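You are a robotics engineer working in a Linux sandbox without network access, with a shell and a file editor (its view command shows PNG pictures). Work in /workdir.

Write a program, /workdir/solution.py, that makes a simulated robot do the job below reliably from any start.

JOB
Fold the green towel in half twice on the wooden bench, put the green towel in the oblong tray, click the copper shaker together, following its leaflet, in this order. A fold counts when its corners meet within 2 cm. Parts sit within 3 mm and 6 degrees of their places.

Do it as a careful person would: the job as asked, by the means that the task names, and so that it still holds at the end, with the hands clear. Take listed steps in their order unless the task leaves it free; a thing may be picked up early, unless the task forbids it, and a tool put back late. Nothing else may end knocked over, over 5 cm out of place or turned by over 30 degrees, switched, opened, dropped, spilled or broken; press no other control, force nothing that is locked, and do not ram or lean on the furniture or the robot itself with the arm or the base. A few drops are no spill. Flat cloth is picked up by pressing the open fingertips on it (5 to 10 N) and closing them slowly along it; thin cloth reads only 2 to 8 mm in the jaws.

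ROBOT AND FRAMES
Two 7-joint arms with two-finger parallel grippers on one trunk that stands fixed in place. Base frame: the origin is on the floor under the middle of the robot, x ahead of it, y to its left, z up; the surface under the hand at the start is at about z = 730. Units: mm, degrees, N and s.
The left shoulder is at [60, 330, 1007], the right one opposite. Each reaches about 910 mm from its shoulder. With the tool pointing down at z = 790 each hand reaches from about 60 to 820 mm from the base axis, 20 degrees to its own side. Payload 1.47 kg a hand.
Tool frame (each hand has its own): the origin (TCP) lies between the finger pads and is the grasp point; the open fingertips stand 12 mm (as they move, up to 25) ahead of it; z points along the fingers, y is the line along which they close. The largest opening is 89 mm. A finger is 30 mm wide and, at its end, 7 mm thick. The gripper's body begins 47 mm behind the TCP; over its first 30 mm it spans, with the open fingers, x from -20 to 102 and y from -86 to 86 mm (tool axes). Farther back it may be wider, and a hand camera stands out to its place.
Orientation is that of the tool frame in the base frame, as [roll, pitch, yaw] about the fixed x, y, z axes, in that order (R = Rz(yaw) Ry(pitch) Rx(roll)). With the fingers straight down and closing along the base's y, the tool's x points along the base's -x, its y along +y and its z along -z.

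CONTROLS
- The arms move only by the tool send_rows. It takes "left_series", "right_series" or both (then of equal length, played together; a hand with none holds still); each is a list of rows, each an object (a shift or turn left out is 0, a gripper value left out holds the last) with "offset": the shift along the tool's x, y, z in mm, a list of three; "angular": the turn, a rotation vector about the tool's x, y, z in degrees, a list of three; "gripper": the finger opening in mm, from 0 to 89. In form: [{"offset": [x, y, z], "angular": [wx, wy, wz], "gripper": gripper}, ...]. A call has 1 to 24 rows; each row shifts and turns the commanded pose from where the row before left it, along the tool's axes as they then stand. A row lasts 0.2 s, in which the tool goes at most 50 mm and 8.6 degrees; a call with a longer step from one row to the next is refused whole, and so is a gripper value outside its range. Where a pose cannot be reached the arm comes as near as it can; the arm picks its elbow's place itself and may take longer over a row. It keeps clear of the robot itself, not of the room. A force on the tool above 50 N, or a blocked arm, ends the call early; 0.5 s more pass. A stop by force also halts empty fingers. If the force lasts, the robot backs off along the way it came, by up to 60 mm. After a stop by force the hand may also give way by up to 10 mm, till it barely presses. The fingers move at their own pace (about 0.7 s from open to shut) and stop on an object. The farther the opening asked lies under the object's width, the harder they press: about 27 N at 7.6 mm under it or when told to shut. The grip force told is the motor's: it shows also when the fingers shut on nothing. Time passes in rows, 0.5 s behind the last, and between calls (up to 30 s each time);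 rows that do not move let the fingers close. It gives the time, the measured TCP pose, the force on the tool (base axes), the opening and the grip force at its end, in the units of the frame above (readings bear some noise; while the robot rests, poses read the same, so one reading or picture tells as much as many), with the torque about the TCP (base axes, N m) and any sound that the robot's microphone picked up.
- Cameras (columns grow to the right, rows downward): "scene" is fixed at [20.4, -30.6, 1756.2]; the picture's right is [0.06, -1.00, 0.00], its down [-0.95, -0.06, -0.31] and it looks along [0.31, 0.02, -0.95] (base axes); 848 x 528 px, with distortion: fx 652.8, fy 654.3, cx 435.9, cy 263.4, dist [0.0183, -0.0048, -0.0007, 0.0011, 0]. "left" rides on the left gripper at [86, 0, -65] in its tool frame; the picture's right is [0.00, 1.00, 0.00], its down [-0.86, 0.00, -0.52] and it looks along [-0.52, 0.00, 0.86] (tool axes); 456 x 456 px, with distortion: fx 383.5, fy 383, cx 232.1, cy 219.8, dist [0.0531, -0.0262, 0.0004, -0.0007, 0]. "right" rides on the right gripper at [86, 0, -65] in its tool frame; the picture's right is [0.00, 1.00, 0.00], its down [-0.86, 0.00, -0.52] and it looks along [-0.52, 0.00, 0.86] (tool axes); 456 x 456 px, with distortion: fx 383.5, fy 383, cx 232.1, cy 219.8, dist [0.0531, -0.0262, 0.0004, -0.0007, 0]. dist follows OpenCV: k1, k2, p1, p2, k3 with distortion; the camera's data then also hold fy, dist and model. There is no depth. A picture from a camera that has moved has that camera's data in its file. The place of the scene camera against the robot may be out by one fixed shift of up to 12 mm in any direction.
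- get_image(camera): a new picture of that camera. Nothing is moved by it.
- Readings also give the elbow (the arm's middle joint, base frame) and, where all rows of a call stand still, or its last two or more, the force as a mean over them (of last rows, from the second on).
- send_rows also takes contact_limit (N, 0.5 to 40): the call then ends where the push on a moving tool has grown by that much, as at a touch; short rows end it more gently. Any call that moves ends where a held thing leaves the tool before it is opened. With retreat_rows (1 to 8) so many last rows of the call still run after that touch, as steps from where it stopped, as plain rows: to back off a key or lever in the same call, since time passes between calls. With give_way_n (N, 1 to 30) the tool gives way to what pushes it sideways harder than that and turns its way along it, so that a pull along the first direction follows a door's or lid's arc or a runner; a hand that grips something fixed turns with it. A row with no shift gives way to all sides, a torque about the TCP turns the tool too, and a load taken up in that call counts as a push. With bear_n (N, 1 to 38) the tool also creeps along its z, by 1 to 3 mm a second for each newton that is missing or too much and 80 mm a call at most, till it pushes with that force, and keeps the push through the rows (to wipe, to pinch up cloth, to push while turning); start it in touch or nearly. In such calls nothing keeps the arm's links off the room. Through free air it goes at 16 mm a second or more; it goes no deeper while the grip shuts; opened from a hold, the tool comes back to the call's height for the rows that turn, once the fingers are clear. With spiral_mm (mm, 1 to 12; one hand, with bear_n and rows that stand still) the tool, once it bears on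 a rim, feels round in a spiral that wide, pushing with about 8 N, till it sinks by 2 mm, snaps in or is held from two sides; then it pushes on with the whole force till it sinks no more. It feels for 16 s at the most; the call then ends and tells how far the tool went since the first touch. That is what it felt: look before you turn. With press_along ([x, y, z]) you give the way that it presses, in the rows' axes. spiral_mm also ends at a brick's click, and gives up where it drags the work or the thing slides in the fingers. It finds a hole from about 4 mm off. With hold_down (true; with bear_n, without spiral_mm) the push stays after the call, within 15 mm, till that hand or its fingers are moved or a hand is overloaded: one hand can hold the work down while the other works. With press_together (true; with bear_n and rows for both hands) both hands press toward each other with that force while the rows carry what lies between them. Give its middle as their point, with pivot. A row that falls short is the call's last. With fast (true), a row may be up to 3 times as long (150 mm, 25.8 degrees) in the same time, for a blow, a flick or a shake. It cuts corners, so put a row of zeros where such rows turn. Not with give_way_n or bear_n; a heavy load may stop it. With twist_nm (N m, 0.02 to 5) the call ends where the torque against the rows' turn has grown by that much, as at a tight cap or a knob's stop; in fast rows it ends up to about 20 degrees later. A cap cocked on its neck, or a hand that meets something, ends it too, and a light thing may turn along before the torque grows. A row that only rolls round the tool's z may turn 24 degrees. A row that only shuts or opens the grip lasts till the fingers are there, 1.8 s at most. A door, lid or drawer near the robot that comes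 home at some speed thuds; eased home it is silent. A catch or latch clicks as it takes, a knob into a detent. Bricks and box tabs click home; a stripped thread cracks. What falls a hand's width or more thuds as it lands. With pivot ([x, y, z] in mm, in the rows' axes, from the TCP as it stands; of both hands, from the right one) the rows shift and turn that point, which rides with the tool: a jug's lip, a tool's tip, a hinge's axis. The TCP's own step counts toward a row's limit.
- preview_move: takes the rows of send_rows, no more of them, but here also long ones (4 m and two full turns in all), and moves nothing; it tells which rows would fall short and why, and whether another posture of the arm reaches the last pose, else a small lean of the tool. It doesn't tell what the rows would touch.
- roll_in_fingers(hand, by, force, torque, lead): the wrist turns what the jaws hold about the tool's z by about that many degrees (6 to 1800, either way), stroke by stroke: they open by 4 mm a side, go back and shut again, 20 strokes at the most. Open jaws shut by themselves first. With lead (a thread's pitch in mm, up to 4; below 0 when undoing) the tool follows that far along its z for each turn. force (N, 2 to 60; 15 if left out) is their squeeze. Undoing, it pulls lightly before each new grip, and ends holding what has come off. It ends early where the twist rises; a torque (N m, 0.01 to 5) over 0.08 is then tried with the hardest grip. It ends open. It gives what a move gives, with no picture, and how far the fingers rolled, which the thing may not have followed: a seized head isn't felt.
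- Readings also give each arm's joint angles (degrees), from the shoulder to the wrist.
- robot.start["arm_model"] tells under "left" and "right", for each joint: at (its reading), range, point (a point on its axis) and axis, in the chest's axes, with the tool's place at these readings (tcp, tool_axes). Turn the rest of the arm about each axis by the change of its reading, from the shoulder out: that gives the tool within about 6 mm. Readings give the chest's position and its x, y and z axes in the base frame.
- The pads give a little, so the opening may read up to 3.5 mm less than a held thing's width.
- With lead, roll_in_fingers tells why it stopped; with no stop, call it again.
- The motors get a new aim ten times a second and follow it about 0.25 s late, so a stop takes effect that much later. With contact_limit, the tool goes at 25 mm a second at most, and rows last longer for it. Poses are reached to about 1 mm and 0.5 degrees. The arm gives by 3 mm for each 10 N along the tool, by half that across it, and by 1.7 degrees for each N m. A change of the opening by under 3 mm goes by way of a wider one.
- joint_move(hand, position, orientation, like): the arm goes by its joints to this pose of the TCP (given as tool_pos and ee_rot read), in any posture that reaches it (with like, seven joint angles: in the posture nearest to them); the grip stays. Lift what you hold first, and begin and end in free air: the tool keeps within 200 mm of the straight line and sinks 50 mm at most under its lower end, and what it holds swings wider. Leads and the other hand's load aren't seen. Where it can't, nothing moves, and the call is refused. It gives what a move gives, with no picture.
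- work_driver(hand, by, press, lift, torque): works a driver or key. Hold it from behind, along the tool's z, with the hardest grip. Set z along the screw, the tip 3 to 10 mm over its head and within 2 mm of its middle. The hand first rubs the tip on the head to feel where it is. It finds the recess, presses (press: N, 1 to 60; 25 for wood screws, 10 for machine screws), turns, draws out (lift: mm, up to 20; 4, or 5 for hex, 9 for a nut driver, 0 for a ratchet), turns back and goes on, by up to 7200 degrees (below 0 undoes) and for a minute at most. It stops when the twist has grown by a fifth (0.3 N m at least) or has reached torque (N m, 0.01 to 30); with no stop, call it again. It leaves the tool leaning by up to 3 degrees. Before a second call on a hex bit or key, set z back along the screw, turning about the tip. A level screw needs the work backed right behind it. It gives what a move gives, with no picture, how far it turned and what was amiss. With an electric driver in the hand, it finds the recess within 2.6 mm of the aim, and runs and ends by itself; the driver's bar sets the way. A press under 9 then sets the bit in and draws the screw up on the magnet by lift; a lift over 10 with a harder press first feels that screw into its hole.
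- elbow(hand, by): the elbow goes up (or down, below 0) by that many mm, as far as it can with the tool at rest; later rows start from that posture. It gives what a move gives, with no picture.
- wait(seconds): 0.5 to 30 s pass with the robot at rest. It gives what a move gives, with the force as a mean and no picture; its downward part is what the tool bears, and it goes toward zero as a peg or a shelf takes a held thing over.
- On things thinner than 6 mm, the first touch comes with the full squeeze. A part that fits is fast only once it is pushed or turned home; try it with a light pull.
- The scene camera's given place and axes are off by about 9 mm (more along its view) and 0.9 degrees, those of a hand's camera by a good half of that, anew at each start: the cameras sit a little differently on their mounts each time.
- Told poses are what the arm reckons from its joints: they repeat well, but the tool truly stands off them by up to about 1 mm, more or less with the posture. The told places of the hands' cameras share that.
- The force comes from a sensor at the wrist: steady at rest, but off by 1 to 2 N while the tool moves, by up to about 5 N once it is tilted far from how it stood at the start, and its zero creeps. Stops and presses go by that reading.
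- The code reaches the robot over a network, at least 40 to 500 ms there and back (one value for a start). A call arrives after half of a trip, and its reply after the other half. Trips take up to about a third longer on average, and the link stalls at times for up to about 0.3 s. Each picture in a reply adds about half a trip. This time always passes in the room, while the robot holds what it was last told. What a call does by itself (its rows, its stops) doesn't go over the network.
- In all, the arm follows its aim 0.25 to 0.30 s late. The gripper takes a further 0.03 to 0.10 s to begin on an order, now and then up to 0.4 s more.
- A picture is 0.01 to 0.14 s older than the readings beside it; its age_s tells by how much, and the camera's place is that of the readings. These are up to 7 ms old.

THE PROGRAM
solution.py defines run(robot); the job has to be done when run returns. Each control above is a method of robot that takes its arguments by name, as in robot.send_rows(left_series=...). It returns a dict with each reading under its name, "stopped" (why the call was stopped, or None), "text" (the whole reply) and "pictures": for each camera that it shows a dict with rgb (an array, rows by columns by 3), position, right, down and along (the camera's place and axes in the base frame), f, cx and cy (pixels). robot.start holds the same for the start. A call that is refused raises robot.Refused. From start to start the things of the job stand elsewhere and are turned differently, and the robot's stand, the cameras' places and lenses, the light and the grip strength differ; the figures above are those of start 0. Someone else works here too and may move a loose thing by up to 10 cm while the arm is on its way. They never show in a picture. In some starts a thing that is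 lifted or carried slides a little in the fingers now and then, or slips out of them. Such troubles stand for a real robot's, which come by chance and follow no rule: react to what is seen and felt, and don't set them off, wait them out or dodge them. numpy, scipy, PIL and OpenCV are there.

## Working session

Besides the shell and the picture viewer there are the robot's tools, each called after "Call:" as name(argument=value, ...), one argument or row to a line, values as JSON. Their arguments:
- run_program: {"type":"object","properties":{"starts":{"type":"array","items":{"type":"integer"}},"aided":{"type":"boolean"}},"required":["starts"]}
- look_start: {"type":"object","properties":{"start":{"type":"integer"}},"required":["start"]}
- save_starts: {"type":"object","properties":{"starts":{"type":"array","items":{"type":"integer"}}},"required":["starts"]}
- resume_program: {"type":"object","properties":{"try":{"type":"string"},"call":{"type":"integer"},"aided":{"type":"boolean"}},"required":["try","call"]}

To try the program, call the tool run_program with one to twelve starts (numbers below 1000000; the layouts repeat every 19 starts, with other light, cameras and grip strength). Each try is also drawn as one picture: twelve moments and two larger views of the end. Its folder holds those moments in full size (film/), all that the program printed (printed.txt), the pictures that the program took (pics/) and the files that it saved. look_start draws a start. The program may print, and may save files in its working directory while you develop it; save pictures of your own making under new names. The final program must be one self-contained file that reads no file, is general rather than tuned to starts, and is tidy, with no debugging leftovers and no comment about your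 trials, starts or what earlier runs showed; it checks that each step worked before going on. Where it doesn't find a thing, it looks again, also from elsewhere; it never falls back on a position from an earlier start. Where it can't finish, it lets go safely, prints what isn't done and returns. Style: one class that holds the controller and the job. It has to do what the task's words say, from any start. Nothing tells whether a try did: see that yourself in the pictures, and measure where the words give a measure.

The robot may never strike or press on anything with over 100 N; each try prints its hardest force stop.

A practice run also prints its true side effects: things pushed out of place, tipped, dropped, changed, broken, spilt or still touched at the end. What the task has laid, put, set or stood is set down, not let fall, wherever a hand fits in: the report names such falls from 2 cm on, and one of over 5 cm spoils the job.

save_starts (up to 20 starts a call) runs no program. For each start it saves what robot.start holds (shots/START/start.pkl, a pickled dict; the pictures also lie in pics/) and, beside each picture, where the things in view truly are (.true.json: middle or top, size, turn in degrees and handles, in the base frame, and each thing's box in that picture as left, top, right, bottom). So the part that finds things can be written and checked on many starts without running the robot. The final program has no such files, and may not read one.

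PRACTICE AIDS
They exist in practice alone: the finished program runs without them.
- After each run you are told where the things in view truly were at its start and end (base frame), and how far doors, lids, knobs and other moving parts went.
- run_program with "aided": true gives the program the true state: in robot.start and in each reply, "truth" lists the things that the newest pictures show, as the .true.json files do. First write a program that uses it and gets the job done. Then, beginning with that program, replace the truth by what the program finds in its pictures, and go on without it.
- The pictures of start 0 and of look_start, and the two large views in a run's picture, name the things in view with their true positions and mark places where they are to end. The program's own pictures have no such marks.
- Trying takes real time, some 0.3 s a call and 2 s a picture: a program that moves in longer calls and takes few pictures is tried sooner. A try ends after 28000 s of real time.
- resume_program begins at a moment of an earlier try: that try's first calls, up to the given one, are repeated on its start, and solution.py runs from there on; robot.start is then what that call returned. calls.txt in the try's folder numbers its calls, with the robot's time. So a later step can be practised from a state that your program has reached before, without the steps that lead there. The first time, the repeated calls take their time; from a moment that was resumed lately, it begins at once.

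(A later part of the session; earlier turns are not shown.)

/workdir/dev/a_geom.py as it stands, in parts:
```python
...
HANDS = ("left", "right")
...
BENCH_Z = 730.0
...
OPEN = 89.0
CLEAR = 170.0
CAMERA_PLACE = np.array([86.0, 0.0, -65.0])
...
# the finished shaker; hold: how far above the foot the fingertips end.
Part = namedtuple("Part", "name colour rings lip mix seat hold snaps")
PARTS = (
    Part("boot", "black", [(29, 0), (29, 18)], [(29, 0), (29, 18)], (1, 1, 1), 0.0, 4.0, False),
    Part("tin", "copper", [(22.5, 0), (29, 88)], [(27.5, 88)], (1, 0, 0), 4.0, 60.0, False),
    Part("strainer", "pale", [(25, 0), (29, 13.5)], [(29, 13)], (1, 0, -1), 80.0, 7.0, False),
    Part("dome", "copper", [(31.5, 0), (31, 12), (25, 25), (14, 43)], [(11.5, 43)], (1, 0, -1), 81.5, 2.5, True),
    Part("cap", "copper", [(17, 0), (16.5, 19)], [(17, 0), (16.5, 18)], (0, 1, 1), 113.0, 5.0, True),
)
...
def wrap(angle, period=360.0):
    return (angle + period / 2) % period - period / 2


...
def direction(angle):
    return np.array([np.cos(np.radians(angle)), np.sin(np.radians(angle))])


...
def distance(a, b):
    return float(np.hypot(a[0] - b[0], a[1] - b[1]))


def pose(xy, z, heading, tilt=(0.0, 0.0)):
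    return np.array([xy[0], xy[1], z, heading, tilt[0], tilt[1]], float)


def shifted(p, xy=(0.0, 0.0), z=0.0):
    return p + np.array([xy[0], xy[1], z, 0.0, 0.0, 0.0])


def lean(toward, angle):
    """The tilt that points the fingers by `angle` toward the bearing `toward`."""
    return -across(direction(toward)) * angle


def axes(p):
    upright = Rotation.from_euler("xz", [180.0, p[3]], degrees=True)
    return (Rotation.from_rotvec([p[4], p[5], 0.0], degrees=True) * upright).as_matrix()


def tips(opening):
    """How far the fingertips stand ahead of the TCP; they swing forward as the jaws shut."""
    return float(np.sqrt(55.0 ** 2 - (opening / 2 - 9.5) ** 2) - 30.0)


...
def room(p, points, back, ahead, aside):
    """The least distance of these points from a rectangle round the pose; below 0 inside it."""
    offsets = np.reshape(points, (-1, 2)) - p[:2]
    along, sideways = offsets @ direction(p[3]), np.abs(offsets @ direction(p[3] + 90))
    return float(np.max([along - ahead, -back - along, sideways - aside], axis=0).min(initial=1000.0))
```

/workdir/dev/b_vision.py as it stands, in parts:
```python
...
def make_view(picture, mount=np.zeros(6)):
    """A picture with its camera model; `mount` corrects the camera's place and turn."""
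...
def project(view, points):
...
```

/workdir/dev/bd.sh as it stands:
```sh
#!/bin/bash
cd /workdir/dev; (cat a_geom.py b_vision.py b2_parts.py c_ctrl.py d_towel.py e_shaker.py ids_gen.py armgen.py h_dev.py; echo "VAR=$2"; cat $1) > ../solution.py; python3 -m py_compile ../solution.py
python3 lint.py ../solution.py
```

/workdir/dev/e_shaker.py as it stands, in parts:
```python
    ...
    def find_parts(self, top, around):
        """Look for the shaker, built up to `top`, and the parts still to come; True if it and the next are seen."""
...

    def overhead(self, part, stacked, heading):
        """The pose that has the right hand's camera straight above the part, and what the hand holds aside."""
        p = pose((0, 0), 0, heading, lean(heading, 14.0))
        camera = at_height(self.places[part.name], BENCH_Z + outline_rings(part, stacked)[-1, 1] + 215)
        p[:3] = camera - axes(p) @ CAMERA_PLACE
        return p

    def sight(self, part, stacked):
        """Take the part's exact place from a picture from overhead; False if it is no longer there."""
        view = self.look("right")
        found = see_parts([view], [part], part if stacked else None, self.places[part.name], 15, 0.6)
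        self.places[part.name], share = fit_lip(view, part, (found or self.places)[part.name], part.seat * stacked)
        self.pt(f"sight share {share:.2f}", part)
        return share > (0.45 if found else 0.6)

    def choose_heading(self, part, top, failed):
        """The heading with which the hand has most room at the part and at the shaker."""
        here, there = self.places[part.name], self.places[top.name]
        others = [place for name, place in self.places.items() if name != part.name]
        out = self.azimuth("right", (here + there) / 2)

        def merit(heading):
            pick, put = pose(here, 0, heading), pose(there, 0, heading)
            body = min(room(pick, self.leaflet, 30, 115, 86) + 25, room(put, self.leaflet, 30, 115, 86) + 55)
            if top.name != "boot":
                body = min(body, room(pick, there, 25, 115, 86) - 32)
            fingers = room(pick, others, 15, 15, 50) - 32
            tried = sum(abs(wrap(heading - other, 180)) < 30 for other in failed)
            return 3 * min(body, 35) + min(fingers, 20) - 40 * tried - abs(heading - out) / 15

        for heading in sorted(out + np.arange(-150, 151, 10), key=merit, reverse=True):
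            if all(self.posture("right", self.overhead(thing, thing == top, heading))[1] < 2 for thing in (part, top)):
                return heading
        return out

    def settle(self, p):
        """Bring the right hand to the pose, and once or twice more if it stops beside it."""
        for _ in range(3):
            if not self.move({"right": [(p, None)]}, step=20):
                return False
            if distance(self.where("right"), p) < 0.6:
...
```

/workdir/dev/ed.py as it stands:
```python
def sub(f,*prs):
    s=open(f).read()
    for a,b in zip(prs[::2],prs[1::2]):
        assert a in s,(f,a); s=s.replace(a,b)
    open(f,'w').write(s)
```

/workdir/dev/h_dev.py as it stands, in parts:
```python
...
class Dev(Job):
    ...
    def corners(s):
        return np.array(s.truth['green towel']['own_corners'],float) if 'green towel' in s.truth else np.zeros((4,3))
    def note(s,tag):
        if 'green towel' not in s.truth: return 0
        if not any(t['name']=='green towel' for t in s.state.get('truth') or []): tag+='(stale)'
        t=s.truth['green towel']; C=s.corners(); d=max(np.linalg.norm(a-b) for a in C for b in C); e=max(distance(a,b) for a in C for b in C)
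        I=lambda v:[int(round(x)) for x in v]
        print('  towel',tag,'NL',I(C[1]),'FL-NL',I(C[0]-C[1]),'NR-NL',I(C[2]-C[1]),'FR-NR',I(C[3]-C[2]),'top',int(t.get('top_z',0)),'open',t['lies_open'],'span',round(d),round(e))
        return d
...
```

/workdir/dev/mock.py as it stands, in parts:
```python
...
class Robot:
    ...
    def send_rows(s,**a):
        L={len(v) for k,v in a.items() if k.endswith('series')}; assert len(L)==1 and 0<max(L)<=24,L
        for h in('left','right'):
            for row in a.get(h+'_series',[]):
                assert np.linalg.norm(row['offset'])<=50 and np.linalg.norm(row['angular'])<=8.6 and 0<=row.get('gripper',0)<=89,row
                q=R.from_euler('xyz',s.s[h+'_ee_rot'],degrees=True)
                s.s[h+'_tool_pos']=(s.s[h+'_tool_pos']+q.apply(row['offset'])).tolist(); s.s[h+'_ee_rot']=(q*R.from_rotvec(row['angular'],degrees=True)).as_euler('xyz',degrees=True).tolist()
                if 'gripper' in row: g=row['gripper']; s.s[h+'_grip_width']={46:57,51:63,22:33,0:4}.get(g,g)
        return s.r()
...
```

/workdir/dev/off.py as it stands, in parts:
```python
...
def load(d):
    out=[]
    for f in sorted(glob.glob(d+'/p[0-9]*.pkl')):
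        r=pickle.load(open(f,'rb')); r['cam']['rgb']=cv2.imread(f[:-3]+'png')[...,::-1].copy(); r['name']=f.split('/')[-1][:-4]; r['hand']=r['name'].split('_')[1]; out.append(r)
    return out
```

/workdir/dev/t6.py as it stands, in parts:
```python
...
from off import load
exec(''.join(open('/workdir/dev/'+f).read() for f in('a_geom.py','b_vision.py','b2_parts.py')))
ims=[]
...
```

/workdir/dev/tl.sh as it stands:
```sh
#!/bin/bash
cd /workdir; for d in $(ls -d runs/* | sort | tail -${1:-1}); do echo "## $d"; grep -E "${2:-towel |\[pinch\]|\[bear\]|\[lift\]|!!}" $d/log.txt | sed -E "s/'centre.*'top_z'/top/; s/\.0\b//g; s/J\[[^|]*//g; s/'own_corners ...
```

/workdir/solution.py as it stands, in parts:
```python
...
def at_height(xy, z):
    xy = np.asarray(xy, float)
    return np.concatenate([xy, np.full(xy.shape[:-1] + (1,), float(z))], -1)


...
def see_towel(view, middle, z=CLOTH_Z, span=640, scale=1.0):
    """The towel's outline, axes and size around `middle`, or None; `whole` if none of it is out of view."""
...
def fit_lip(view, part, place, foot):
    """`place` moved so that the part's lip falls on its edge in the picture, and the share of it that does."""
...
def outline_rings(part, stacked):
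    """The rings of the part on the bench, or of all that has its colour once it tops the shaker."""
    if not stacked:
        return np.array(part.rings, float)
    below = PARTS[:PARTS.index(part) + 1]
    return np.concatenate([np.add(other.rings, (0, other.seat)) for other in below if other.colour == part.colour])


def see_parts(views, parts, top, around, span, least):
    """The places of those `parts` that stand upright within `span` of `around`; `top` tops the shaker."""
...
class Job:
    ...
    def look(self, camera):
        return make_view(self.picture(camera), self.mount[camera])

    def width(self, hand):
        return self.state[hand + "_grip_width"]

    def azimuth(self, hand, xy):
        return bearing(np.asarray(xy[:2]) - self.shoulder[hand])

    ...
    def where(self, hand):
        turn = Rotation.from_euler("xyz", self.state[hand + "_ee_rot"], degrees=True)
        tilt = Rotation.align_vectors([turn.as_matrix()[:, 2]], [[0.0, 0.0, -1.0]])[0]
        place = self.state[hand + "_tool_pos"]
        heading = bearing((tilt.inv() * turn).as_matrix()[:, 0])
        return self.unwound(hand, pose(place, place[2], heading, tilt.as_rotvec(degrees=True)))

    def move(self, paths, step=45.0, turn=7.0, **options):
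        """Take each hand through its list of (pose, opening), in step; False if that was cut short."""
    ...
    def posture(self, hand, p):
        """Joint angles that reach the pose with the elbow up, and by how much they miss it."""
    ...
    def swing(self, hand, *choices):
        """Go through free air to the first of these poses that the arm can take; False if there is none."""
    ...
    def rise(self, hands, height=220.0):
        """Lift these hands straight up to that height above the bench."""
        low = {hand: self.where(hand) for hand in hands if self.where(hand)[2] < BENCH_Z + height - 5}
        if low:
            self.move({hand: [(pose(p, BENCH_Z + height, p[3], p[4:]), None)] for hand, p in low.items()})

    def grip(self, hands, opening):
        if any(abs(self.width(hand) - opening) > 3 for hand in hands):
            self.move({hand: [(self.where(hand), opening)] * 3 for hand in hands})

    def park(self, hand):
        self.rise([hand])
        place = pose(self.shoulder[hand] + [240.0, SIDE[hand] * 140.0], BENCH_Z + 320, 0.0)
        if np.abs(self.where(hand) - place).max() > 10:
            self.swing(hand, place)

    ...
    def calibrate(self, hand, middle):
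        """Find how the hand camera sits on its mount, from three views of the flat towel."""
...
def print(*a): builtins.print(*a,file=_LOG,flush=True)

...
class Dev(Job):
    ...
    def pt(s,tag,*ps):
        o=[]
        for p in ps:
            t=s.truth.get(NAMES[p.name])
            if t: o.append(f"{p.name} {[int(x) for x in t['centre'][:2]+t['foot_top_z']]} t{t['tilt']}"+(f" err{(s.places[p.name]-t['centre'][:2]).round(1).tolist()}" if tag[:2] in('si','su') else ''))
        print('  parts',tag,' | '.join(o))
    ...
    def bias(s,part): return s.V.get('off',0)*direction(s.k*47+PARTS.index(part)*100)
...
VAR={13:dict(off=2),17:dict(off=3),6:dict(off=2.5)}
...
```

View /workdir/my/a.png

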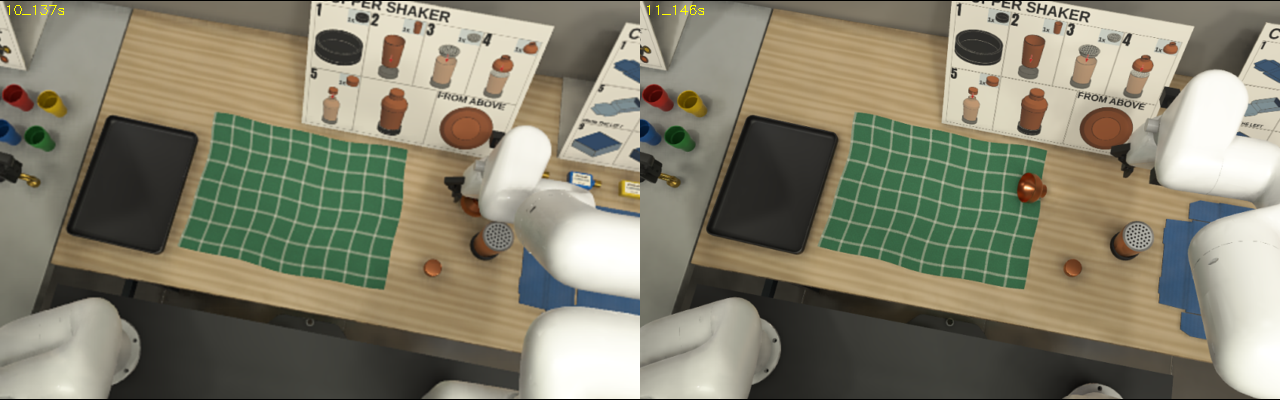

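```bash
cd /workdir/dev && python3 - <<'E'
from ed import sub
s=open('e_shaker.py').read()
i=s.index("    def overhead")
s=s[:i]+'''    def overhead(self, part, stacked, heading):
        """The pose that has the right hand's camera straight above the part."""
        p = pose((0, 0), 0, heading, lean(heading, 14.0))
        camera = at_height(self.places[part.name], BENCH_Z + max(outline_rings(part, stacked)[-1, 1] + 190, 255))
        p[:3] = camera - axes(p) @ CAMERA_PLACE
        return p

    def sight(self, part, stacked, heading):
        """Take the part's exact place from a picture from overhead; False if it is no longer there."""
        self.rise(["right"], CLEAR)
        self.swing("right", self.overhead(part, stacked, heading))
        view = self.look("right")
        found = see_parts([view], [part], part if stacked else None, self.places[part.name], 15, 0.6)
        self.places[part.name], share = fit_lip(view, part, (found or self.places)[part.name], part.seat * stacked)
        self.pt(f"sight share {share:.2f}", part)
        return share > (0.45 if found else 0.6)

    def is_under_hand(self, part, least):
        return bool(see_parts([self.look("right")], [part], None, self.where("right")[:2], 6, least))

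    def holds(self, part):
        return abs(self.width("right") - part.size) < 5 and self.state["right_grasp_force"] > 5

    def choose_heading(self, part, top, failed):
        """The heading with which the hand has most room at the part and at the shaker."""
        here, there = self.places[part.name], self.places[top.name]
        others = [place for name, place in self.places.items() if name != part.name]
        out = self.azimuth("right", (here + there) / 2)

        def merit(heading):
            pick, put = pose(here, 0, heading), pose(there, 0, heading)
            body = min(room(pick, self.leaflet, 30, 115, 86) + 25, room(put, self.leaflet, 30, 115, 86) + 55)
            if top != PARTS[0]:
                body = min(body, room(pick, there, 25, 115, 86) - 32)
            fingers = room(pick, others, 15, 15, 50) - 32
            wrist = min(distance(place - 100 * direction(heading), self.shoulder["right"]) for place in (here, there))
            tried = sum(abs(wrap(heading - other, 180)) < 30 for other in failed)
            return 3 * min(body, 35) + min(fingers, 20) + min(wrist, 220) / 2 - 25 * tried - abs(heading - out) / 15

        for heading in sorted(out + np.arange(-150, 151, 10), key=merit, reverse=True):
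            if all(self.posture("right", self.overhead(thing, thing == top, heading))[1] < 2 for thing in (part, top)):
                return heading
        return out

    def settle(self, p):
        """Bring the right hand to the pose, and once or twice more if it stops beside it."""
        for _ in range(3):
            if not self.move({"right": [(p, None)]}, step=20):
                return False
            if distance(self.where("right"), p) < 0.6:
                break
        return True

    def lower(self, p, step=2.0, force=4.0):
        """Take the right hand gently toward the pose; True if it meets something on the way."""
        before = self.state["right_force"][2]
        free = self.move({"right": [(p, None)]}, step=step, contact_limit=force)
        return not free or self.state["right_force"][2] - before > 2.5

    def pick(self, part, heading):
        """Grip the part from above; False if it is not in the hand then."""
        grasp = pose(self.places[part.name], BENCH_Z + part.hold + tips(part.size), heading)
        self.move({"right": [(pose(grasp, BENCH_Z + CLEAR, heading), part.size + 18)]})
        if self.lower(shifted(grasp, z=15), 20) or self.lower(grasp, 5) or not self.settle(grasp):
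            return False
        if not self.is_under_hand(part, 0.35):
            return False
        self.move({"right": [(self.where("right"), part.size + gap) for gap in (4, -12, -12)]})
        self.pt("gripped", part)
        return self.holds(part)

    def insert(self, part, top, heading):
        """Carry the held part over the shaker and lower it into its seat; False if it has not gone in."""
        foot = BENCH_Z + part.hold + tips(part.size)
        rim = pose(self.places[top.name] + self.bias(part), foot + outline_rings(top, True)[-1, 1], heading)
        here, level = self.where("right"), max(rim[2] + 16, foot + 70)
        way = [shifted(here, z=8), pose(here, level, heading), pose(rim, level, heading)]
        if not (self.move({"right": [(p, None) for p in way]}, step=20) and self.holds(part)):
            return False
        if level > rim[2] + 20 and self.lower(shifted(rim, z=16), 10):
            return False
        if not (self.settle(shifted(rim, z=12)) and self.is_under_hand(PARTS[0], 0.15)):
            return False
        self.pt("above", part, top)
        if not (self.lower(shifted(rim, z=-20)) and self.holds(part) and self.is_under_hand(PARTS[0], 0.15)):
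            return False
        self.pt(f"touch {self.where('right')[2] - rim[2]:.1f}", part, top)
        if self.where("right")[2] > rim[2] - 4.5:
            self.move({"right": [(self.where("right"), None)] * 6}, bear_n=9, spiral_mm=4)
            self.pt(f"spiral {self.where('right')[2] - rim[2]:.1f}", part, top)
        return self.where("right")[2] <= rim[2] - 4.5 and self.holds(part)

    def put_back(self, part):
        """Set the part down where it came from, if the hand still holds it, and take the hand away."""
        here = self.where("right")
        home = pose(self.places[part.name], BENCH_Z + part.hold + tips(part.size), here[3])
        if self.holds(part) and here[2] > home[2] + 2:
            level = max(here[2] + 25, home[2] + 80)
            self.move({"right": [(pose(p, level, here[3]), None) for p in (here, home)]}, step=15)
            if not self.lower(shifted(home, z=15), 10):
                self.lower(shifted(home, z=-4))
        self.let_go()

    def let_go(self):
        """Open the right hand a little and take it straight up."""
        if self.state["right_grasp_force"] > 5:
            self.grip(["right"], min(self.width("right") + 18, OPEN))
        self.rise(["right"], CLEAR)

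    def press_home(self, part, heading, snaps):
        """Press on the part till it snaps, if it is one that does; True if its top then stands where it should."""
        level = BENCH_Z + outline_rings(part, True)[-1, 1] + tips(10)
        p = pose(self.places[part.name], level, heading)
        self.grip(["right"], 10)
        self.move({"right": [(pose(p, BENCH_Z + CLEAR, heading), None)]})
        if self.settle(shifted(p, z=16)) and self.is_under_hand(PARTS[0], 0.15) and self.lower(shifted(p, z=-6)):
            for force in (18, 28, 36) if part.snaps else (6,):
                self.move({"right": [(self.where("right"), None)] * 10}, bear_n=force)
                if self.snaps > snaps:
                    break
        miss = self.where("right")[2] - level
        self.rise(["right"], CLEAR)
        self.pt(f"pressed {miss:.1f} snaps {self.snaps - snaps}", part)
        return abs(miss) < 3 and (self.snaps > snaps or not part.snaps)

    def add_part(self, part, top, around):
        """Put the part on the shaker that is built up to `top`."""
        failed = []
        while True:
            if len(failed) == 6:
                raise RuntimeError(f"the {part.name} does not go into its place")
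            if (failed or not {part.name, top.name} <= set(self.places)) and not self.find_parts(top, around):
                raise RuntimeError(f"the {top.name} and the {part.name} are not both seen upright")
            heading, snaps = self.choose_heading(part, top, failed), self.snaps
            if (self.sight(top, True, heading) and self.sight(part, False, heading)
                    and self.pick(part, heading) and self.insert(part, top, heading)):
                break
            self.put_back(part)
            failed.append(heading)
        del self.places[top.name]
        self.places[part.name] = self.where("right")[:2]
        self.let_go()
        for attempt in range(3):
            if attempt and not self.sight(part, True, heading):
                self.find_parts(part, around)
            if top == PARTS[0] or part.name in self.places and self.press_home(part, heading, snaps):
                return
        raise RuntimeError(f"the {part.name} does not sit home")

    def build_shaker(self, around):
        self.park("left")
        for top, part in zip(PARTS, PARTS[1:]):
            self.add_part(part, top, around)
'''
open('e_shaker.py','w').write(s)
sub('a_geom.py','"name colour rings','"name colour size rings','"black", [','"black", 58, [','"tin", "copper", ','"tin", "copper", 58, ','"pale", [','"pale", 58, [','"dome", "copper", ','"dome", "copper", 63, ','"cap", "copper", ','"cap", "copper", 34, ','CLEAR = 170.0','CLEAR = 185.0')
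E
cat > g3.py <<'E'
def run(robot):
    s=Dev(robot); k=s.k; h='right'
    V=dict(off=0); V.update(VAR.get(k,{})); print(k,V); s.V=V
    s.rise(HANDS,330); s.park('right'); s.park('left')
    c=see_towel(s.look('scene'),(550,0),span=1400,scale=3.0); T=c.middle
    s.calibrate('right',T); print(s.mount['right'].round(2))
    try: s.build_shaker(T+[0,-345]); print('ALL OK')
    except RuntimeError as e: print('FAIL',e)
E
./bd.sh g3.py "{}"; python3 mock.py 3 023; tail -1 /tmp/mock/log.txt; cat ../runs/008_start4/solution.py | sed -n '/^def run/,$p' | head -80; sed -n '/def arc/,/def [a-z]*(/p;/def wipe/,/def [a-z]*(/p' ../runs/008_start4/solution.py | head -50
```

```text
mock calls 88
FAIL the tin does not go into its place
def run(robot):
    s=X(robot); s.note({}); k=start_id(robot)
    V=dict(D1=36,in1=30,zw1=7,r1=42,D2=40,in2=55,r2=42,zw2=12,D3=42)
    V.update({14:{},1:dict(in1=60,in2=40),2:dict(in1=45,in2=70,D2=36),5:dict(zw1=5,in2=25,D3=55),9:dict(in1=80,in2=55,D2=50),4:dict(in1=20,D2=33,D3=33)}[k]); print(k,V)
    T=np.array(s.truth['green towel']['centre'][:2])
    s.tag='park'
    s.move({h:[(pose(s.where(h),1060,s.where(h)[3]),89)] for h in HANDS})
    s.swing('right',PARK['right']); s.calib('left',T); s.swing('left',PARK['left']); c=Cloth(s.calib('right',T),T)
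    s.swing('right',shifted(pose(c.corner(1,-1),1000,90),(-80,0)))
    side={'left':1,'right':-1}
    E={h:c.edge(c.corner(1,l)-l*c.left*V['in1'],c.ahead)[0] for h,l in side.items()}
    s.pinch({h:(E[h],c.ahead,bearing(-l*c.left)) for h,l in side.items()},V['D1'])
    s.true_towel('pinched')
    ends={h:c.corner(-1,l)-l*c.left*V['in1']+c.ahead*V['r1'] for h,l in side.items()}
    s.tag='arc'; s.move(s.arcs(ends,98,9),step=22)
    s.true_towel('over','right')
    s.release(HANDS,-c.ahead,V['zw1'])
    s.rise(HANDS); T=T-c.ahead*75
    far={h:max(np.linalg.norm(T+l*c.left*215-s.shoulder[h]) for l in(1,-1)) for h in HANDS}
    h=min(far,key=far.get); o=[x for x in HANDS if x!=h][0]; print(far)
    s.swing(o,PARK[o]); c=s.survey(h,T,z=734); s.true_towel('FOLD1')
    n=-c.left
    e,sl=c.edge(c.corner(-1,-1)+c.ahead*V['in2'],n)
    s.pinch({h:(e,n,bearing(c.ahead))},V['D2'])
    s.true_towel('pinched2',h)
    A=s.arcs({h:c.corner(-1,1)+c.ahead*V['in2']+n*V['r2']},158,13)
    s.tag='arc'
    for a,b in ((0,7),(7,11),(11,14)):
        s.move({h:A[h][a:b]},step=22); s.true_towel('arc2',h); s.look('scene')
    s.release([h],-n,V['zw2'])
    s.rise([h]); T=T+c.left*105
    if h!='left': s.swing(h,PARK[h])
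    h='left'
    c=s.survey(h,T,330,738); s.true_towel('FOLD2')
    s.swing(h,s.view_pose(T+[0,200],450,60,10)); s.look(h)
    tr=s.truth['tray']; M=np.array(tr['top'][:2]); u=direction(tr['yaw']+90)
    n=-c.left
    e,sl=c.edge(c.middle,n)
    s.pinch({h:(e,n,bearing(c.ahead))},V['D3'])
    s.true_towel('pinched3',h)
    w=s.where(h); s.tag='lift'
    s.move({h:[(shifted(w,-n*15,60),0),(shifted(w,-n*60,140),0),(shifted(w,-n*110,240),0)]},step=22)
    s.true_towel('lifted')
    # the free end trails to the far side
    hd=bearing(u)-90
    s.tag='carry'; s.move({h:[(pose(M+u*75,w[2]+240,hd),0)]},step=22,turn=6)
    s.true_towel('carried')
    s.tag='lay'; z0=734+TIP
    s.move({h:[(pose(M+u*75,z0+190,hd),0),(pose(M+u*50,z0+155,hd),0),(pose(M+u*10,z0+110,hd),0)]},step=15)
    s.true_towel('half')
    s.move({h:[(pose(M-u*40,z0+55,hd),0),(pose(M-u*62,z0+8,hd),0)]},step=15)
    w=s.where(h)
    s.move({h:[(shifted(w,-u*15),40),(shifted(w,-u*18,40),40)]},step=6)
    s.rise([h]); s.swing(h,s.view_pose(M,330,-60,5)); s.true_towel('TRAY',h); s.look('scene')
    def arcs(s,ends,H,zend,lean_=0):
        out={}
        for h,b in ends.items():
            a=s.where(h); out[h]=[]
            for f in np.linspace(0,1,15)[1:]:
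                th=np.pi*f; xy=(a[:2]+b)/2+(a[:2]-b)/2*np.cos(th)
                p=pose(xy,733+H*abs(np.sin(th))**1.3+zend*f,a[3],lean(bearing(a[:2]-b),lean_*np.clip(2*f-1,0,1)))
                p[:3]-=TIP*axes(p)[:,2]; out[h].append((p,0))
        return out
    def release(s,hs,n,zw):
```

```bash
cd /workdir && grep PIC runs/019_start4/log.txt | tr '\n' ';'; grep PIC runs/008_start14/log.txt | tr '\n' ';'; echo; for d in runs/008*; do echo $d $(grep -E "FOLD[12]" $d/log.txt | cut -c1-260 | sed -E "s/'centre.*'top_z'/top/; s/\.0\b//g; s/'own_corners'//; s/, /,/g; s/'lies_open'//"); done; ls runs/019_start4/film runs/019_start1/film | tr '\n' ' '
```

```text
#4 PIC p001_scene run<<module>;#6 PIC p002_left view_from_above<calibrate;#8 PIC p003_left view_from_above<calibrate;#10 PIC p004_left view_from_above<calibrate;#13 PIC p005_right view_from_above<calibrate;#15 PIC p006_right view_from_above<calibrate;#17 PIC p007_right view_from_above<calibrate;#18 PIC p008_right run<<module>;#34 PIC p009_left view_from_above<survey_towel;#41 PIC p010_left run<<module>;#50 PIC p011_left view_from_above<survey_towel;#58 PIC p012_left view_from_above<survey_towel;#63 PIC p013_left cycle<run;#70 PIC p014_left cycle<run;#80 PIC p015_left view_from_above<run;#82 PIC p016_left view_from_above<survey_towel;#87 PIC p017_left cycle<run;#94 PIC p018_left cycle<run;#104 PIC p019_left view_from_above<run;#4 PIC p001_left cal;#6 PIC p002_left cal;#8 PIC p003_left cal;#11 PIC p004_right cal;#13 PIC p005_right cal;#15 PIC p006_right cal;#22 PIC p007_scene pinch;#24 PIC p008_right arc;#26 PIC p009_right open;#31 PIC p010_left survey;#32 PIC p011_scene survey;#37 PIC p012_left pinch;#39 PIC p013_left arc;#40 PIC p014_scene arc;#42 PIC p015_left arc;#43 PIC p016_scene arc;#45 PIC p017_left arc;#46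 PIC p018_scene arc;#48 PIC p019_left open;#52 PIC p020_left survey;#53 PIC p021_scene survey;#55 PIC p022_left survey;#60 PIC p023_left pinch;#62 PIC p024_scene lift;#64 PIC p025_scene carry;#66 PIC p026_scene lay;#71 PIC p027_left rise;#72 PIC p028_scene rise;
runs/008_start1 towel FOLD1 {top: 747,: [[375,243,739],[383,245,731],[398,-171,731],[395 towel FOLD2 {top: 750,: [[376,245,732],[384,246,731],[372,243,746],[372,
runs/008_start14 towel FOLD1 {top: 747,: [[298,304,743],[301,306,731],[307,-111,731],[314 towel FOLD2 {top: 765,: [[295,303,739],[301,305,731],[301,304,744],[326
runs/008_start2 towel FOLD1 {top: 748,: [[349,239,742],[355,241,731],[359,-176,731],[359 towel FOLD2 {top: 770,: [[347,242,733],[355,244,731],[413,64,744],[363,2
runs/008_start4 towel FOLD1 {top: 745,: [[323,246,744],[318,246,731],[300,-176,731],[307 towel FOLD2 {top: 758,: [[321,242,743],[317,242,731],[326,243,758],[346,
runs/008_start5 towel FOLD1 {top: 747,: [[362,244,745],[370,249,731],[376,-171,731],[379 towel FOLD2 {top: 760,: [[356,243,734],[372,247,731],[359,237,751],[365,
runs/008_start9 towel FOLD1 {top: 747,: [[375,295,737],[389,300,731],[382,-118,731],[375 towel FOLD2 {top: 765,: [[376,294,731],[389,299,731],[372,290,749],[365
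runs/019_start1/film: 00_0s.png 01_18s.png 02_33s.png 03_51s.png 04_65s.png 05_85s.png 06_100s.png 07_120s.png 08_137s.png 09_163s.png 10_184s.png 11_214s.png  runs/019_start4/film: 00_0s.png 01_18s.png 02_33s.png 03_49s.png 04_64s.png 05_84s.png 06_99s.png 07_119s.png 08_136s.png 09_165s.png 10_186s.png 11_217s.png 
```

```bash
cd /workdir && cat > dev/crop.py <<'E'
import sys,pickle,cv2,numpy as np
exec(''.join(open('/workdir/dev/'+f).read() for f in('a_geom.py','b_vision.py')))
def crop(f,W=300,R=170,hand=None):
    im=cv2.imread(f); r=pickle.load(open(f[:-3]+'pkl','rb'))
    if 'scene' in f:
        r['cam']['rgb']=im; v=make_view(r['cam']); c=np.array(r['truth']['green towel']['centre'],float)
        if hand: c=(c+2*np.array(min((r['state'][h+'_tool_pos'] for h in HANDS),key=lambda p:np.linalg.norm(p-c))))/3-[0,0,20]
        px=project(v,c); z=W/2/(v.matrix[0,0]*R/((c-v.position)@v.frame[:,2]))
        im=cv2.warpAffine(im,np.array([[z,0,W/2-z*px[0]],[0,z,W/2-z*px[1]]]),(W,W),flags=cv2.INTER_CUBIC)
    else: im=cv2.resize(im,(W,W),interpolation=cv2.INTER_AREA)
    im=cv2.convertScaleAbs(im,alpha=min(2,200/np.percentile(im,97)))
    cv2.putText(im,f.split('start')[1][:-4],(3,12),0,.4,(0,255,255),1); return im
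if __name__=='__main__':
    cols,W,R=map(int,sys.argv[1:4]); ims=[crop(f,W,R,True) for f in sys.argv[4:]]
    while len(ims)%cols: ims.append(0*ims[0])
    cv2.imwrite('/workdir/my/a.png',np.vstack([np.hstack(ims[k:k+cols]) for k in range(0,len(ims),cols)]))
E
python3 dev/crop.py 6 260 170 runs/008_start14/p01{4,6,8}_scene.png runs/008_start14/p01{3,5,7}_left.png runs/008_start1/p01{4,6,8}_scene.png runs/008_start1/p01{3,5,7}_left.png runs/019_start{1,4,14}/p010_*.png runs/019_start{1,4,14}/p011_*.png
```

```text
(no output)
```

View /workdir/my/a.png

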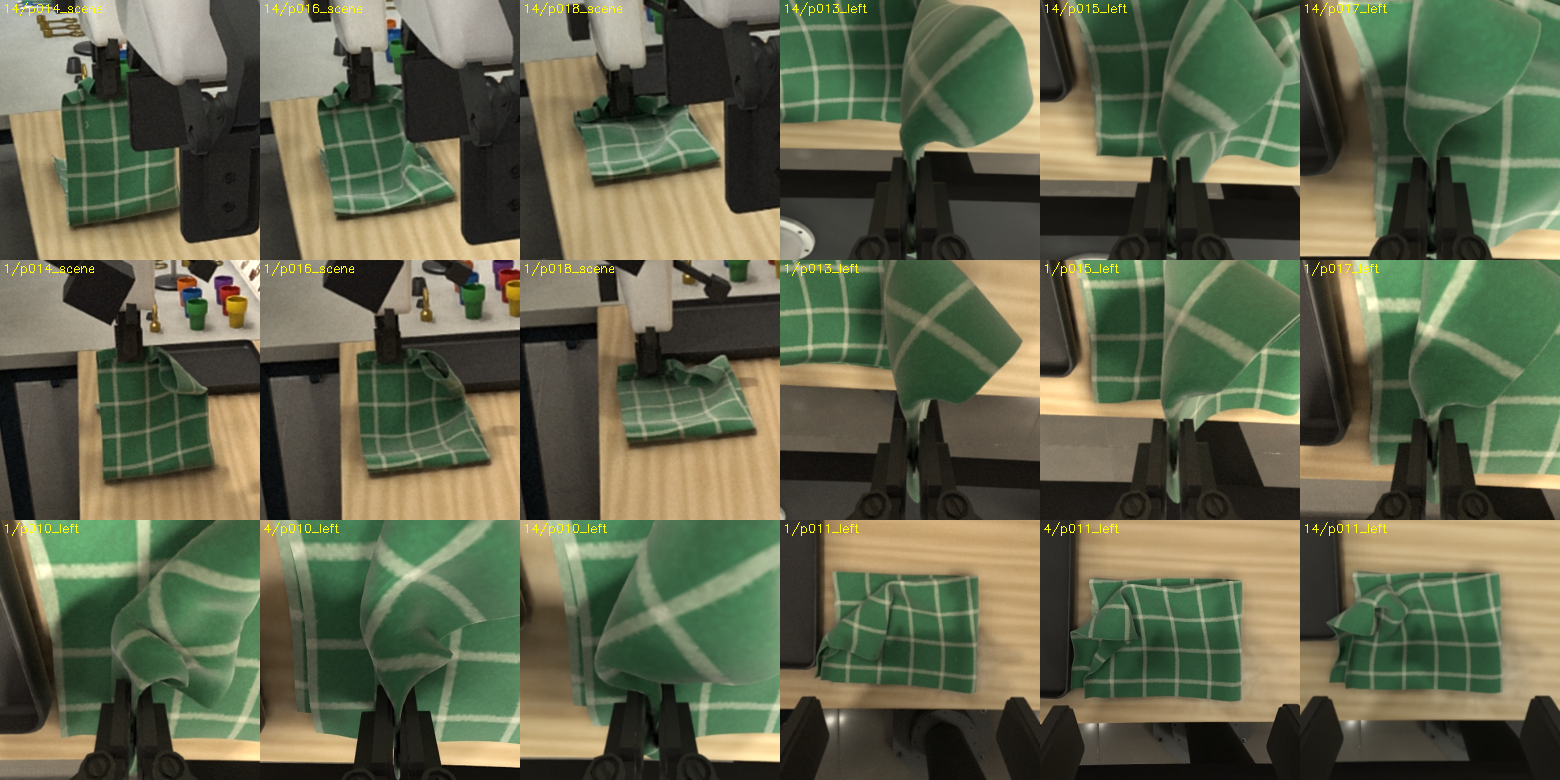

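```bash
cd /workdir && for k in 0 2 4 7 9 15; do echo "# $k"; grep -E "towel (errs|flat|over|unrolled|FOLD1)" runs/019_start$k/log.txt | head -5 | sed -E 's/  towel //; s/ top.*//; s/\.0//g; s/, /,/g' | tr '\n' ';'; echo; done; python3 - <<'E'
import re
L=open('/workdir/runs/019_start4/log.txt').read().split('\n')
for l in L:
    m=re.match(r'#(\d+) ',l)
    if m and 21<=int(m[1])<=26: print(re.sub(r' g[\d.]+ J\[[^]]*\] M\[[^]]*\]','',l).replace(', ',',')[:200])
E
```

```text
# 0
errs [[1,-1],[3,-1],[1,3],[1,1]];flat NL [262,247,731] FL-NL [301,-3,0] NR-NL [-8,-423,0] FR-NR [300,-3,1];over NL [255,243,731] FL-NL [57,-1,2] NR-NL [2,-418,0] FR-NR [52,8,16];unrolled NL [255,243,731] FL-NL [-8,-4,12] NR-NL [1,-418,0] FR-NR [4,2,8];FOLD1 NL [255,241,731] FL-NL [-9,-4,9] NR-NL [2,-416,0] FR-NR [4,1,4];
# 2
errs [[-4,-1],[-2,-4],[1,-0],[2,3]];flat NL [362,247,731] FL-NL [301,-3,0] NR-NL [-8,-423,0] FR-NR [300,-3,1];over NL [351,239,731] FL-NL [50,1,2] NR-NL [-1,-416,0] FR-NR [67,6,15];unrolled NL [351,239,731] FL-NL [-9,-7,12] NR-NL [-1,-416,0] FR-NR [4,3,5];FOLD1 NL [351,239,731] FL-NL [-9,-6,9] NR-NL [0,-416,0] FR-NR [4,2,2];
# 4
errs [[-5,-2],[-2,-5],[2,-1],[-0,3]];flat NL [312,247,731] FL-NL [301,-3,0] NR-NL [-8,-423,0] FR-NR [300,-3,1];over NL [304,244,731] FL-NL [58,-6,13] NR-NL [3,-421,0] FR-NR [61,5,18];unrolled NL [304,244,731] FL-NL [-15,-11,10] NR-NL [3,-421,0] FR-NR [7,-1,6];FOLD1 NL [304,244,731] FL-NL [-15,-11,11] NR-NL [3,-421,0] FR-NR [7,-1,6];
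# 7
errs [[-4,-3],[-1,-4],[1,-1],[0,1]];flat NL [393,355,731] FL-NL [299,-23,0] NR-NL [-37,-421,0] FR-NR [298,-23,1];over NL [380,352,731] FL-NL [62,-7,9] NR-NL [-22,-419,0] FR-NR [60,4,14];unrolled NL [380,352,731] FL-NL [-9,-8,11] NR-NL [-22,-419,0] FR-NR [10,0,9];FOLD1 NL [381,352,731] FL-NL [-9,-8,11] NR-NL [-23,-419,0] FR-NR [10,0,9];
# 9
errs [[1,-3],[1,-2],[-0,0],[-0,-1]];flat NL [397,305,731] FL-NL [300,-10,0] NR-NL [-19,-422,0] FR-NR [300,-10,1];over NL [385,299,731] FL-NL [59,1,5] NR-NL [-4,-416,0] FR-NR [56,9,13];unrolled NL [385,300,731] FL-NL [-6,-4,11] NR-NL [-4,-417,0] FR-NR [4,3,9];FOLD1 NL [385,299,731] FL-NL [-6,-3,9] NR-NL [-3,-416,0] FR-NR [4,3,4];
# 15
errs [[1,-2],[2,0],[-1,3],[-1,1]];flat NL [443,256,731] FL-NL [300,-3,0] NR-NL [-9,-423,0] FR-NR [300,-3,1];over NL [440,246,731] FL-NL [53,6,1] NR-NL [-9,-416,0] FR-NR [69,24,4];unrolled NL [442,251,731] FL-NL [-9,1,10] NR-NL [-61,-410,0] FR-NR [69,19,9];FOLD1 NL [443,251,731] FL-NL [-9,2,10] NR-NL [-62,-410,0] FR-NR [68,21,5];
#21 [touch<pinch]  t=46.8 l [593.8,188.1,763.0] [-90,0,0] F[-0.2,0.1,0.1] w43.6 | r [588.5,-121.0,762.9] [89,0,0] F[-0.1,0.4,0.0] w43.9
#22 [touch<pinch] B t=49.3 l [595.7,187.5,754.8] [-91,0,0] F[-1.7,1.1,7.6] w43.9 | r [589.4,-120.4,753.9] [89,0,0] F[-0.6,-0.7,7.0] w44.5
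#23 [pinch<run] B t=52.5 l [575.0,187.4,755.8] [-91,0,0] F[1.4,-0.1,6.5] w2.9 | r [569.0,-120.0,755.1] [89,0,0] F[0.8,0.0,7.4] w3.6
#24 [turn_over<run]  t=58.0 l [347.9,186.1,763.0] [-91,0,0] F[0.3,-0.5,0.5] w2.9 | r [347.3,-123.2,762.4] [90,0,0] F[-0.1,0.8,-0.1] w2.9
#25 [unroll<run]  t=59.4 l [332.6,186.8,762.8] [-91,0,0] F[-0.1,0.1,0.4] w32.0 | r [331.7,-122.9,762.5] [90,0,0] F[0.5,0.2,-0.1] w32.0
#26 [unroll<run]  t=62.3 l [304.4,186.0,806.7] [-91,0,0] F[-0.3,-0.1,-0.1] w7.5 | r [304.5,-122.7,807.3] [90,0,0] F[0.0,0.6,0.1] w7.5
```

```bash
cd /workdir; ls; ls dev; cat bd.sh; cat dev/a_geom.py
```

```text
__pycache__
dev
my
pics
runs
shots
solution.py
start0
a_geom.py
armgen.py
b2_parts.py
b_vision.py
bd.sh
c_ctrl.py
core0.py
crop.py
d_towel.py
devmix.py
e1.py
e10.py
e2.py
e3.py
e4.py
e5.py
e6.py
e7.py
e8.py
e9.py
e_shaker.py
ed.py
f1.py
g1.py
g2.py
g3.py
h_dev.py
ids.py
ids_gen.py
last.sh
lg.sh
lib0.py
lint.py
mk.sh
mock.py
mont.py
off.py
t1.py
t2.py
t3.py
t4.py
t5.py
t6.py
tl.sh
vis0.py
x6.py
"""Fold the towel twice, lay it in the tray and click the shaker together.

Lengths are in mm and angles in degrees, in the robot's base frame. A pose is the vector
[x, y, z, heading, tilt x, tilt y]: the heading is the way the hand camera stands out, and the
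tilt is a rotation vector that leans the fingers away from straight down.
"""
from collections import namedtuple
from types import SimpleNamespace

import cv2
import numpy as np
from scipy.optimize import least_squares
from scipy.spatial.transform import Rotation

HANDS = ("left", "right")
SIDE = {"left": 1, "right": -1}
OTHER = {"left": "right", "right": "left"}
BENCH_Z = 730.0
CLOTH_Z = BENCH_Z + 1.5
REACH = 705.0
OPEN = 89.0
CLEAR = 185.0
CAMERA_PLACE = np.array([86.0, 0.0, -65.0])
CAMERA_SLANT = 31.2
TOWEL_SIZE = np.array([300.0, 423.0])
TRAY_SIZE = (268.0, 203.0)
TRAY_FLOOR_Z = BENCH_Z + 4.0
TRAY_RIM_Z = BENCH_Z + 20.0

# The shaker's parts in the leaflet's order. rings: radius and height of the circles that make the outline;
# lip: those of its sharpest edge, across which the colour `mix` rises outward; seat: the foot's height in
# the finished shaker; hold: how far above the foot the fingertips end.
Part = namedtuple("Part", "name colour size rings lip mix seat hold snaps")
PARTS = (
    Part("boot", "black", 58, [(29, 0), (29, 18)], [(29, 0), (29, 18)], (1, 1, 1), 0.0, 4.0, False),
    Part("tin", "copper", 58, [(22.5, 0), (29, 88)], [(27.5, 88)], (1, 0, 0), 4.0, 60.0, False),
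    Part("strainer", "pale", 58, [(25, 0), (29, 13.5)], [(29, 13)], (1, 0, -1), 80.0, 7.0, False),
    Part("dome", "copper", 63, [(31.5, 0), (31, 12), (25, 25), (14, 43)], [(11.5, 43)], (1, 0, -1), 81.5, 2.5, True),
    Part("cap", "copper", 34, [(17, 0), (16.5, 19)], [(17, 0), (16.5, 18)], (0, 1, 1), 113.0, 5.0, True),
)


# ---------------------------------------------------------------- geometry

def wrap(angle, period=360.0):
    return (angle + period / 2) % period - period / 2


def bearing(v):
    return float(np.degrees(np.arctan2(v[1], v[0])))


def direction(angle):
    return np.array([np.cos(np.radians(angle)), np.sin(np.radians(angle))])


def across(v):
    return np.array([-v[1], v[0]])


def unit(v):
    return np.asarray(v, float) / np.linalg.norm(v)


def distance(a, b):
    return float(np.hypot(a[0] - b[0], a[1] - b[1]))


def pose(xy, z, heading, tilt=(0.0, 0.0)):
    return np.array([xy[0], xy[1], z, heading, tilt[0], tilt[1]], float)


def shifted(p, xy=(0.0, 0.0), z=0.0):
    return p + np.array([xy[0], xy[1], z, 0.0, 0.0, 0.0])


def lean(toward, angle):
    """The tilt that points the fingers by `angle` toward the bearing `toward`."""
    return -across(direction(toward)) * angle


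def axes(p):
    upright = Rotation.from_euler("xz", [180.0, p[3]], degrees=True)
    return (Rotation.from_rotvec([p[4], p[5], 0.0], degrees=True) * upright).as_matrix()


def tips(opening):
    """How far the fingertips stand ahead of the TCP; they swing forward as the jaws shut."""
    return float(np.sqrt(55.0 ** 2 - (opening / 2 - 9.5) ** 2) - 30.0)


def view_pose(target, height, heading, slant=0.0):
    """The pose from which the hand camera, `height` above the bench, looks at `target`."""
    p = pose((0, 0), 0, heading, lean(heading, CAMERA_SLANT - slant))
    camera = np.append(target[:2] + direction(heading) * height * np.tan(np.radians(slant)), BENCH_Z + height)
    p[:3] = camera - axes(p) @ CAMERA_PLACE
    return p



def room(p, points, back, ahead, aside):
    """The least distance of these points from a rectangle round the pose; below 0 inside it."""
    offsets = np.reshape(points, (-1, 2)) - p[:2]
    along, sideways = offsets @ direction(p[3]), np.abs(offsets @ direction(p[3] + 90))
    return float(np.max([along - ahead, -back - along, sideways - aside], axis=0).min(initial=1000.0))cat: bd.sh: No such file or directory
```

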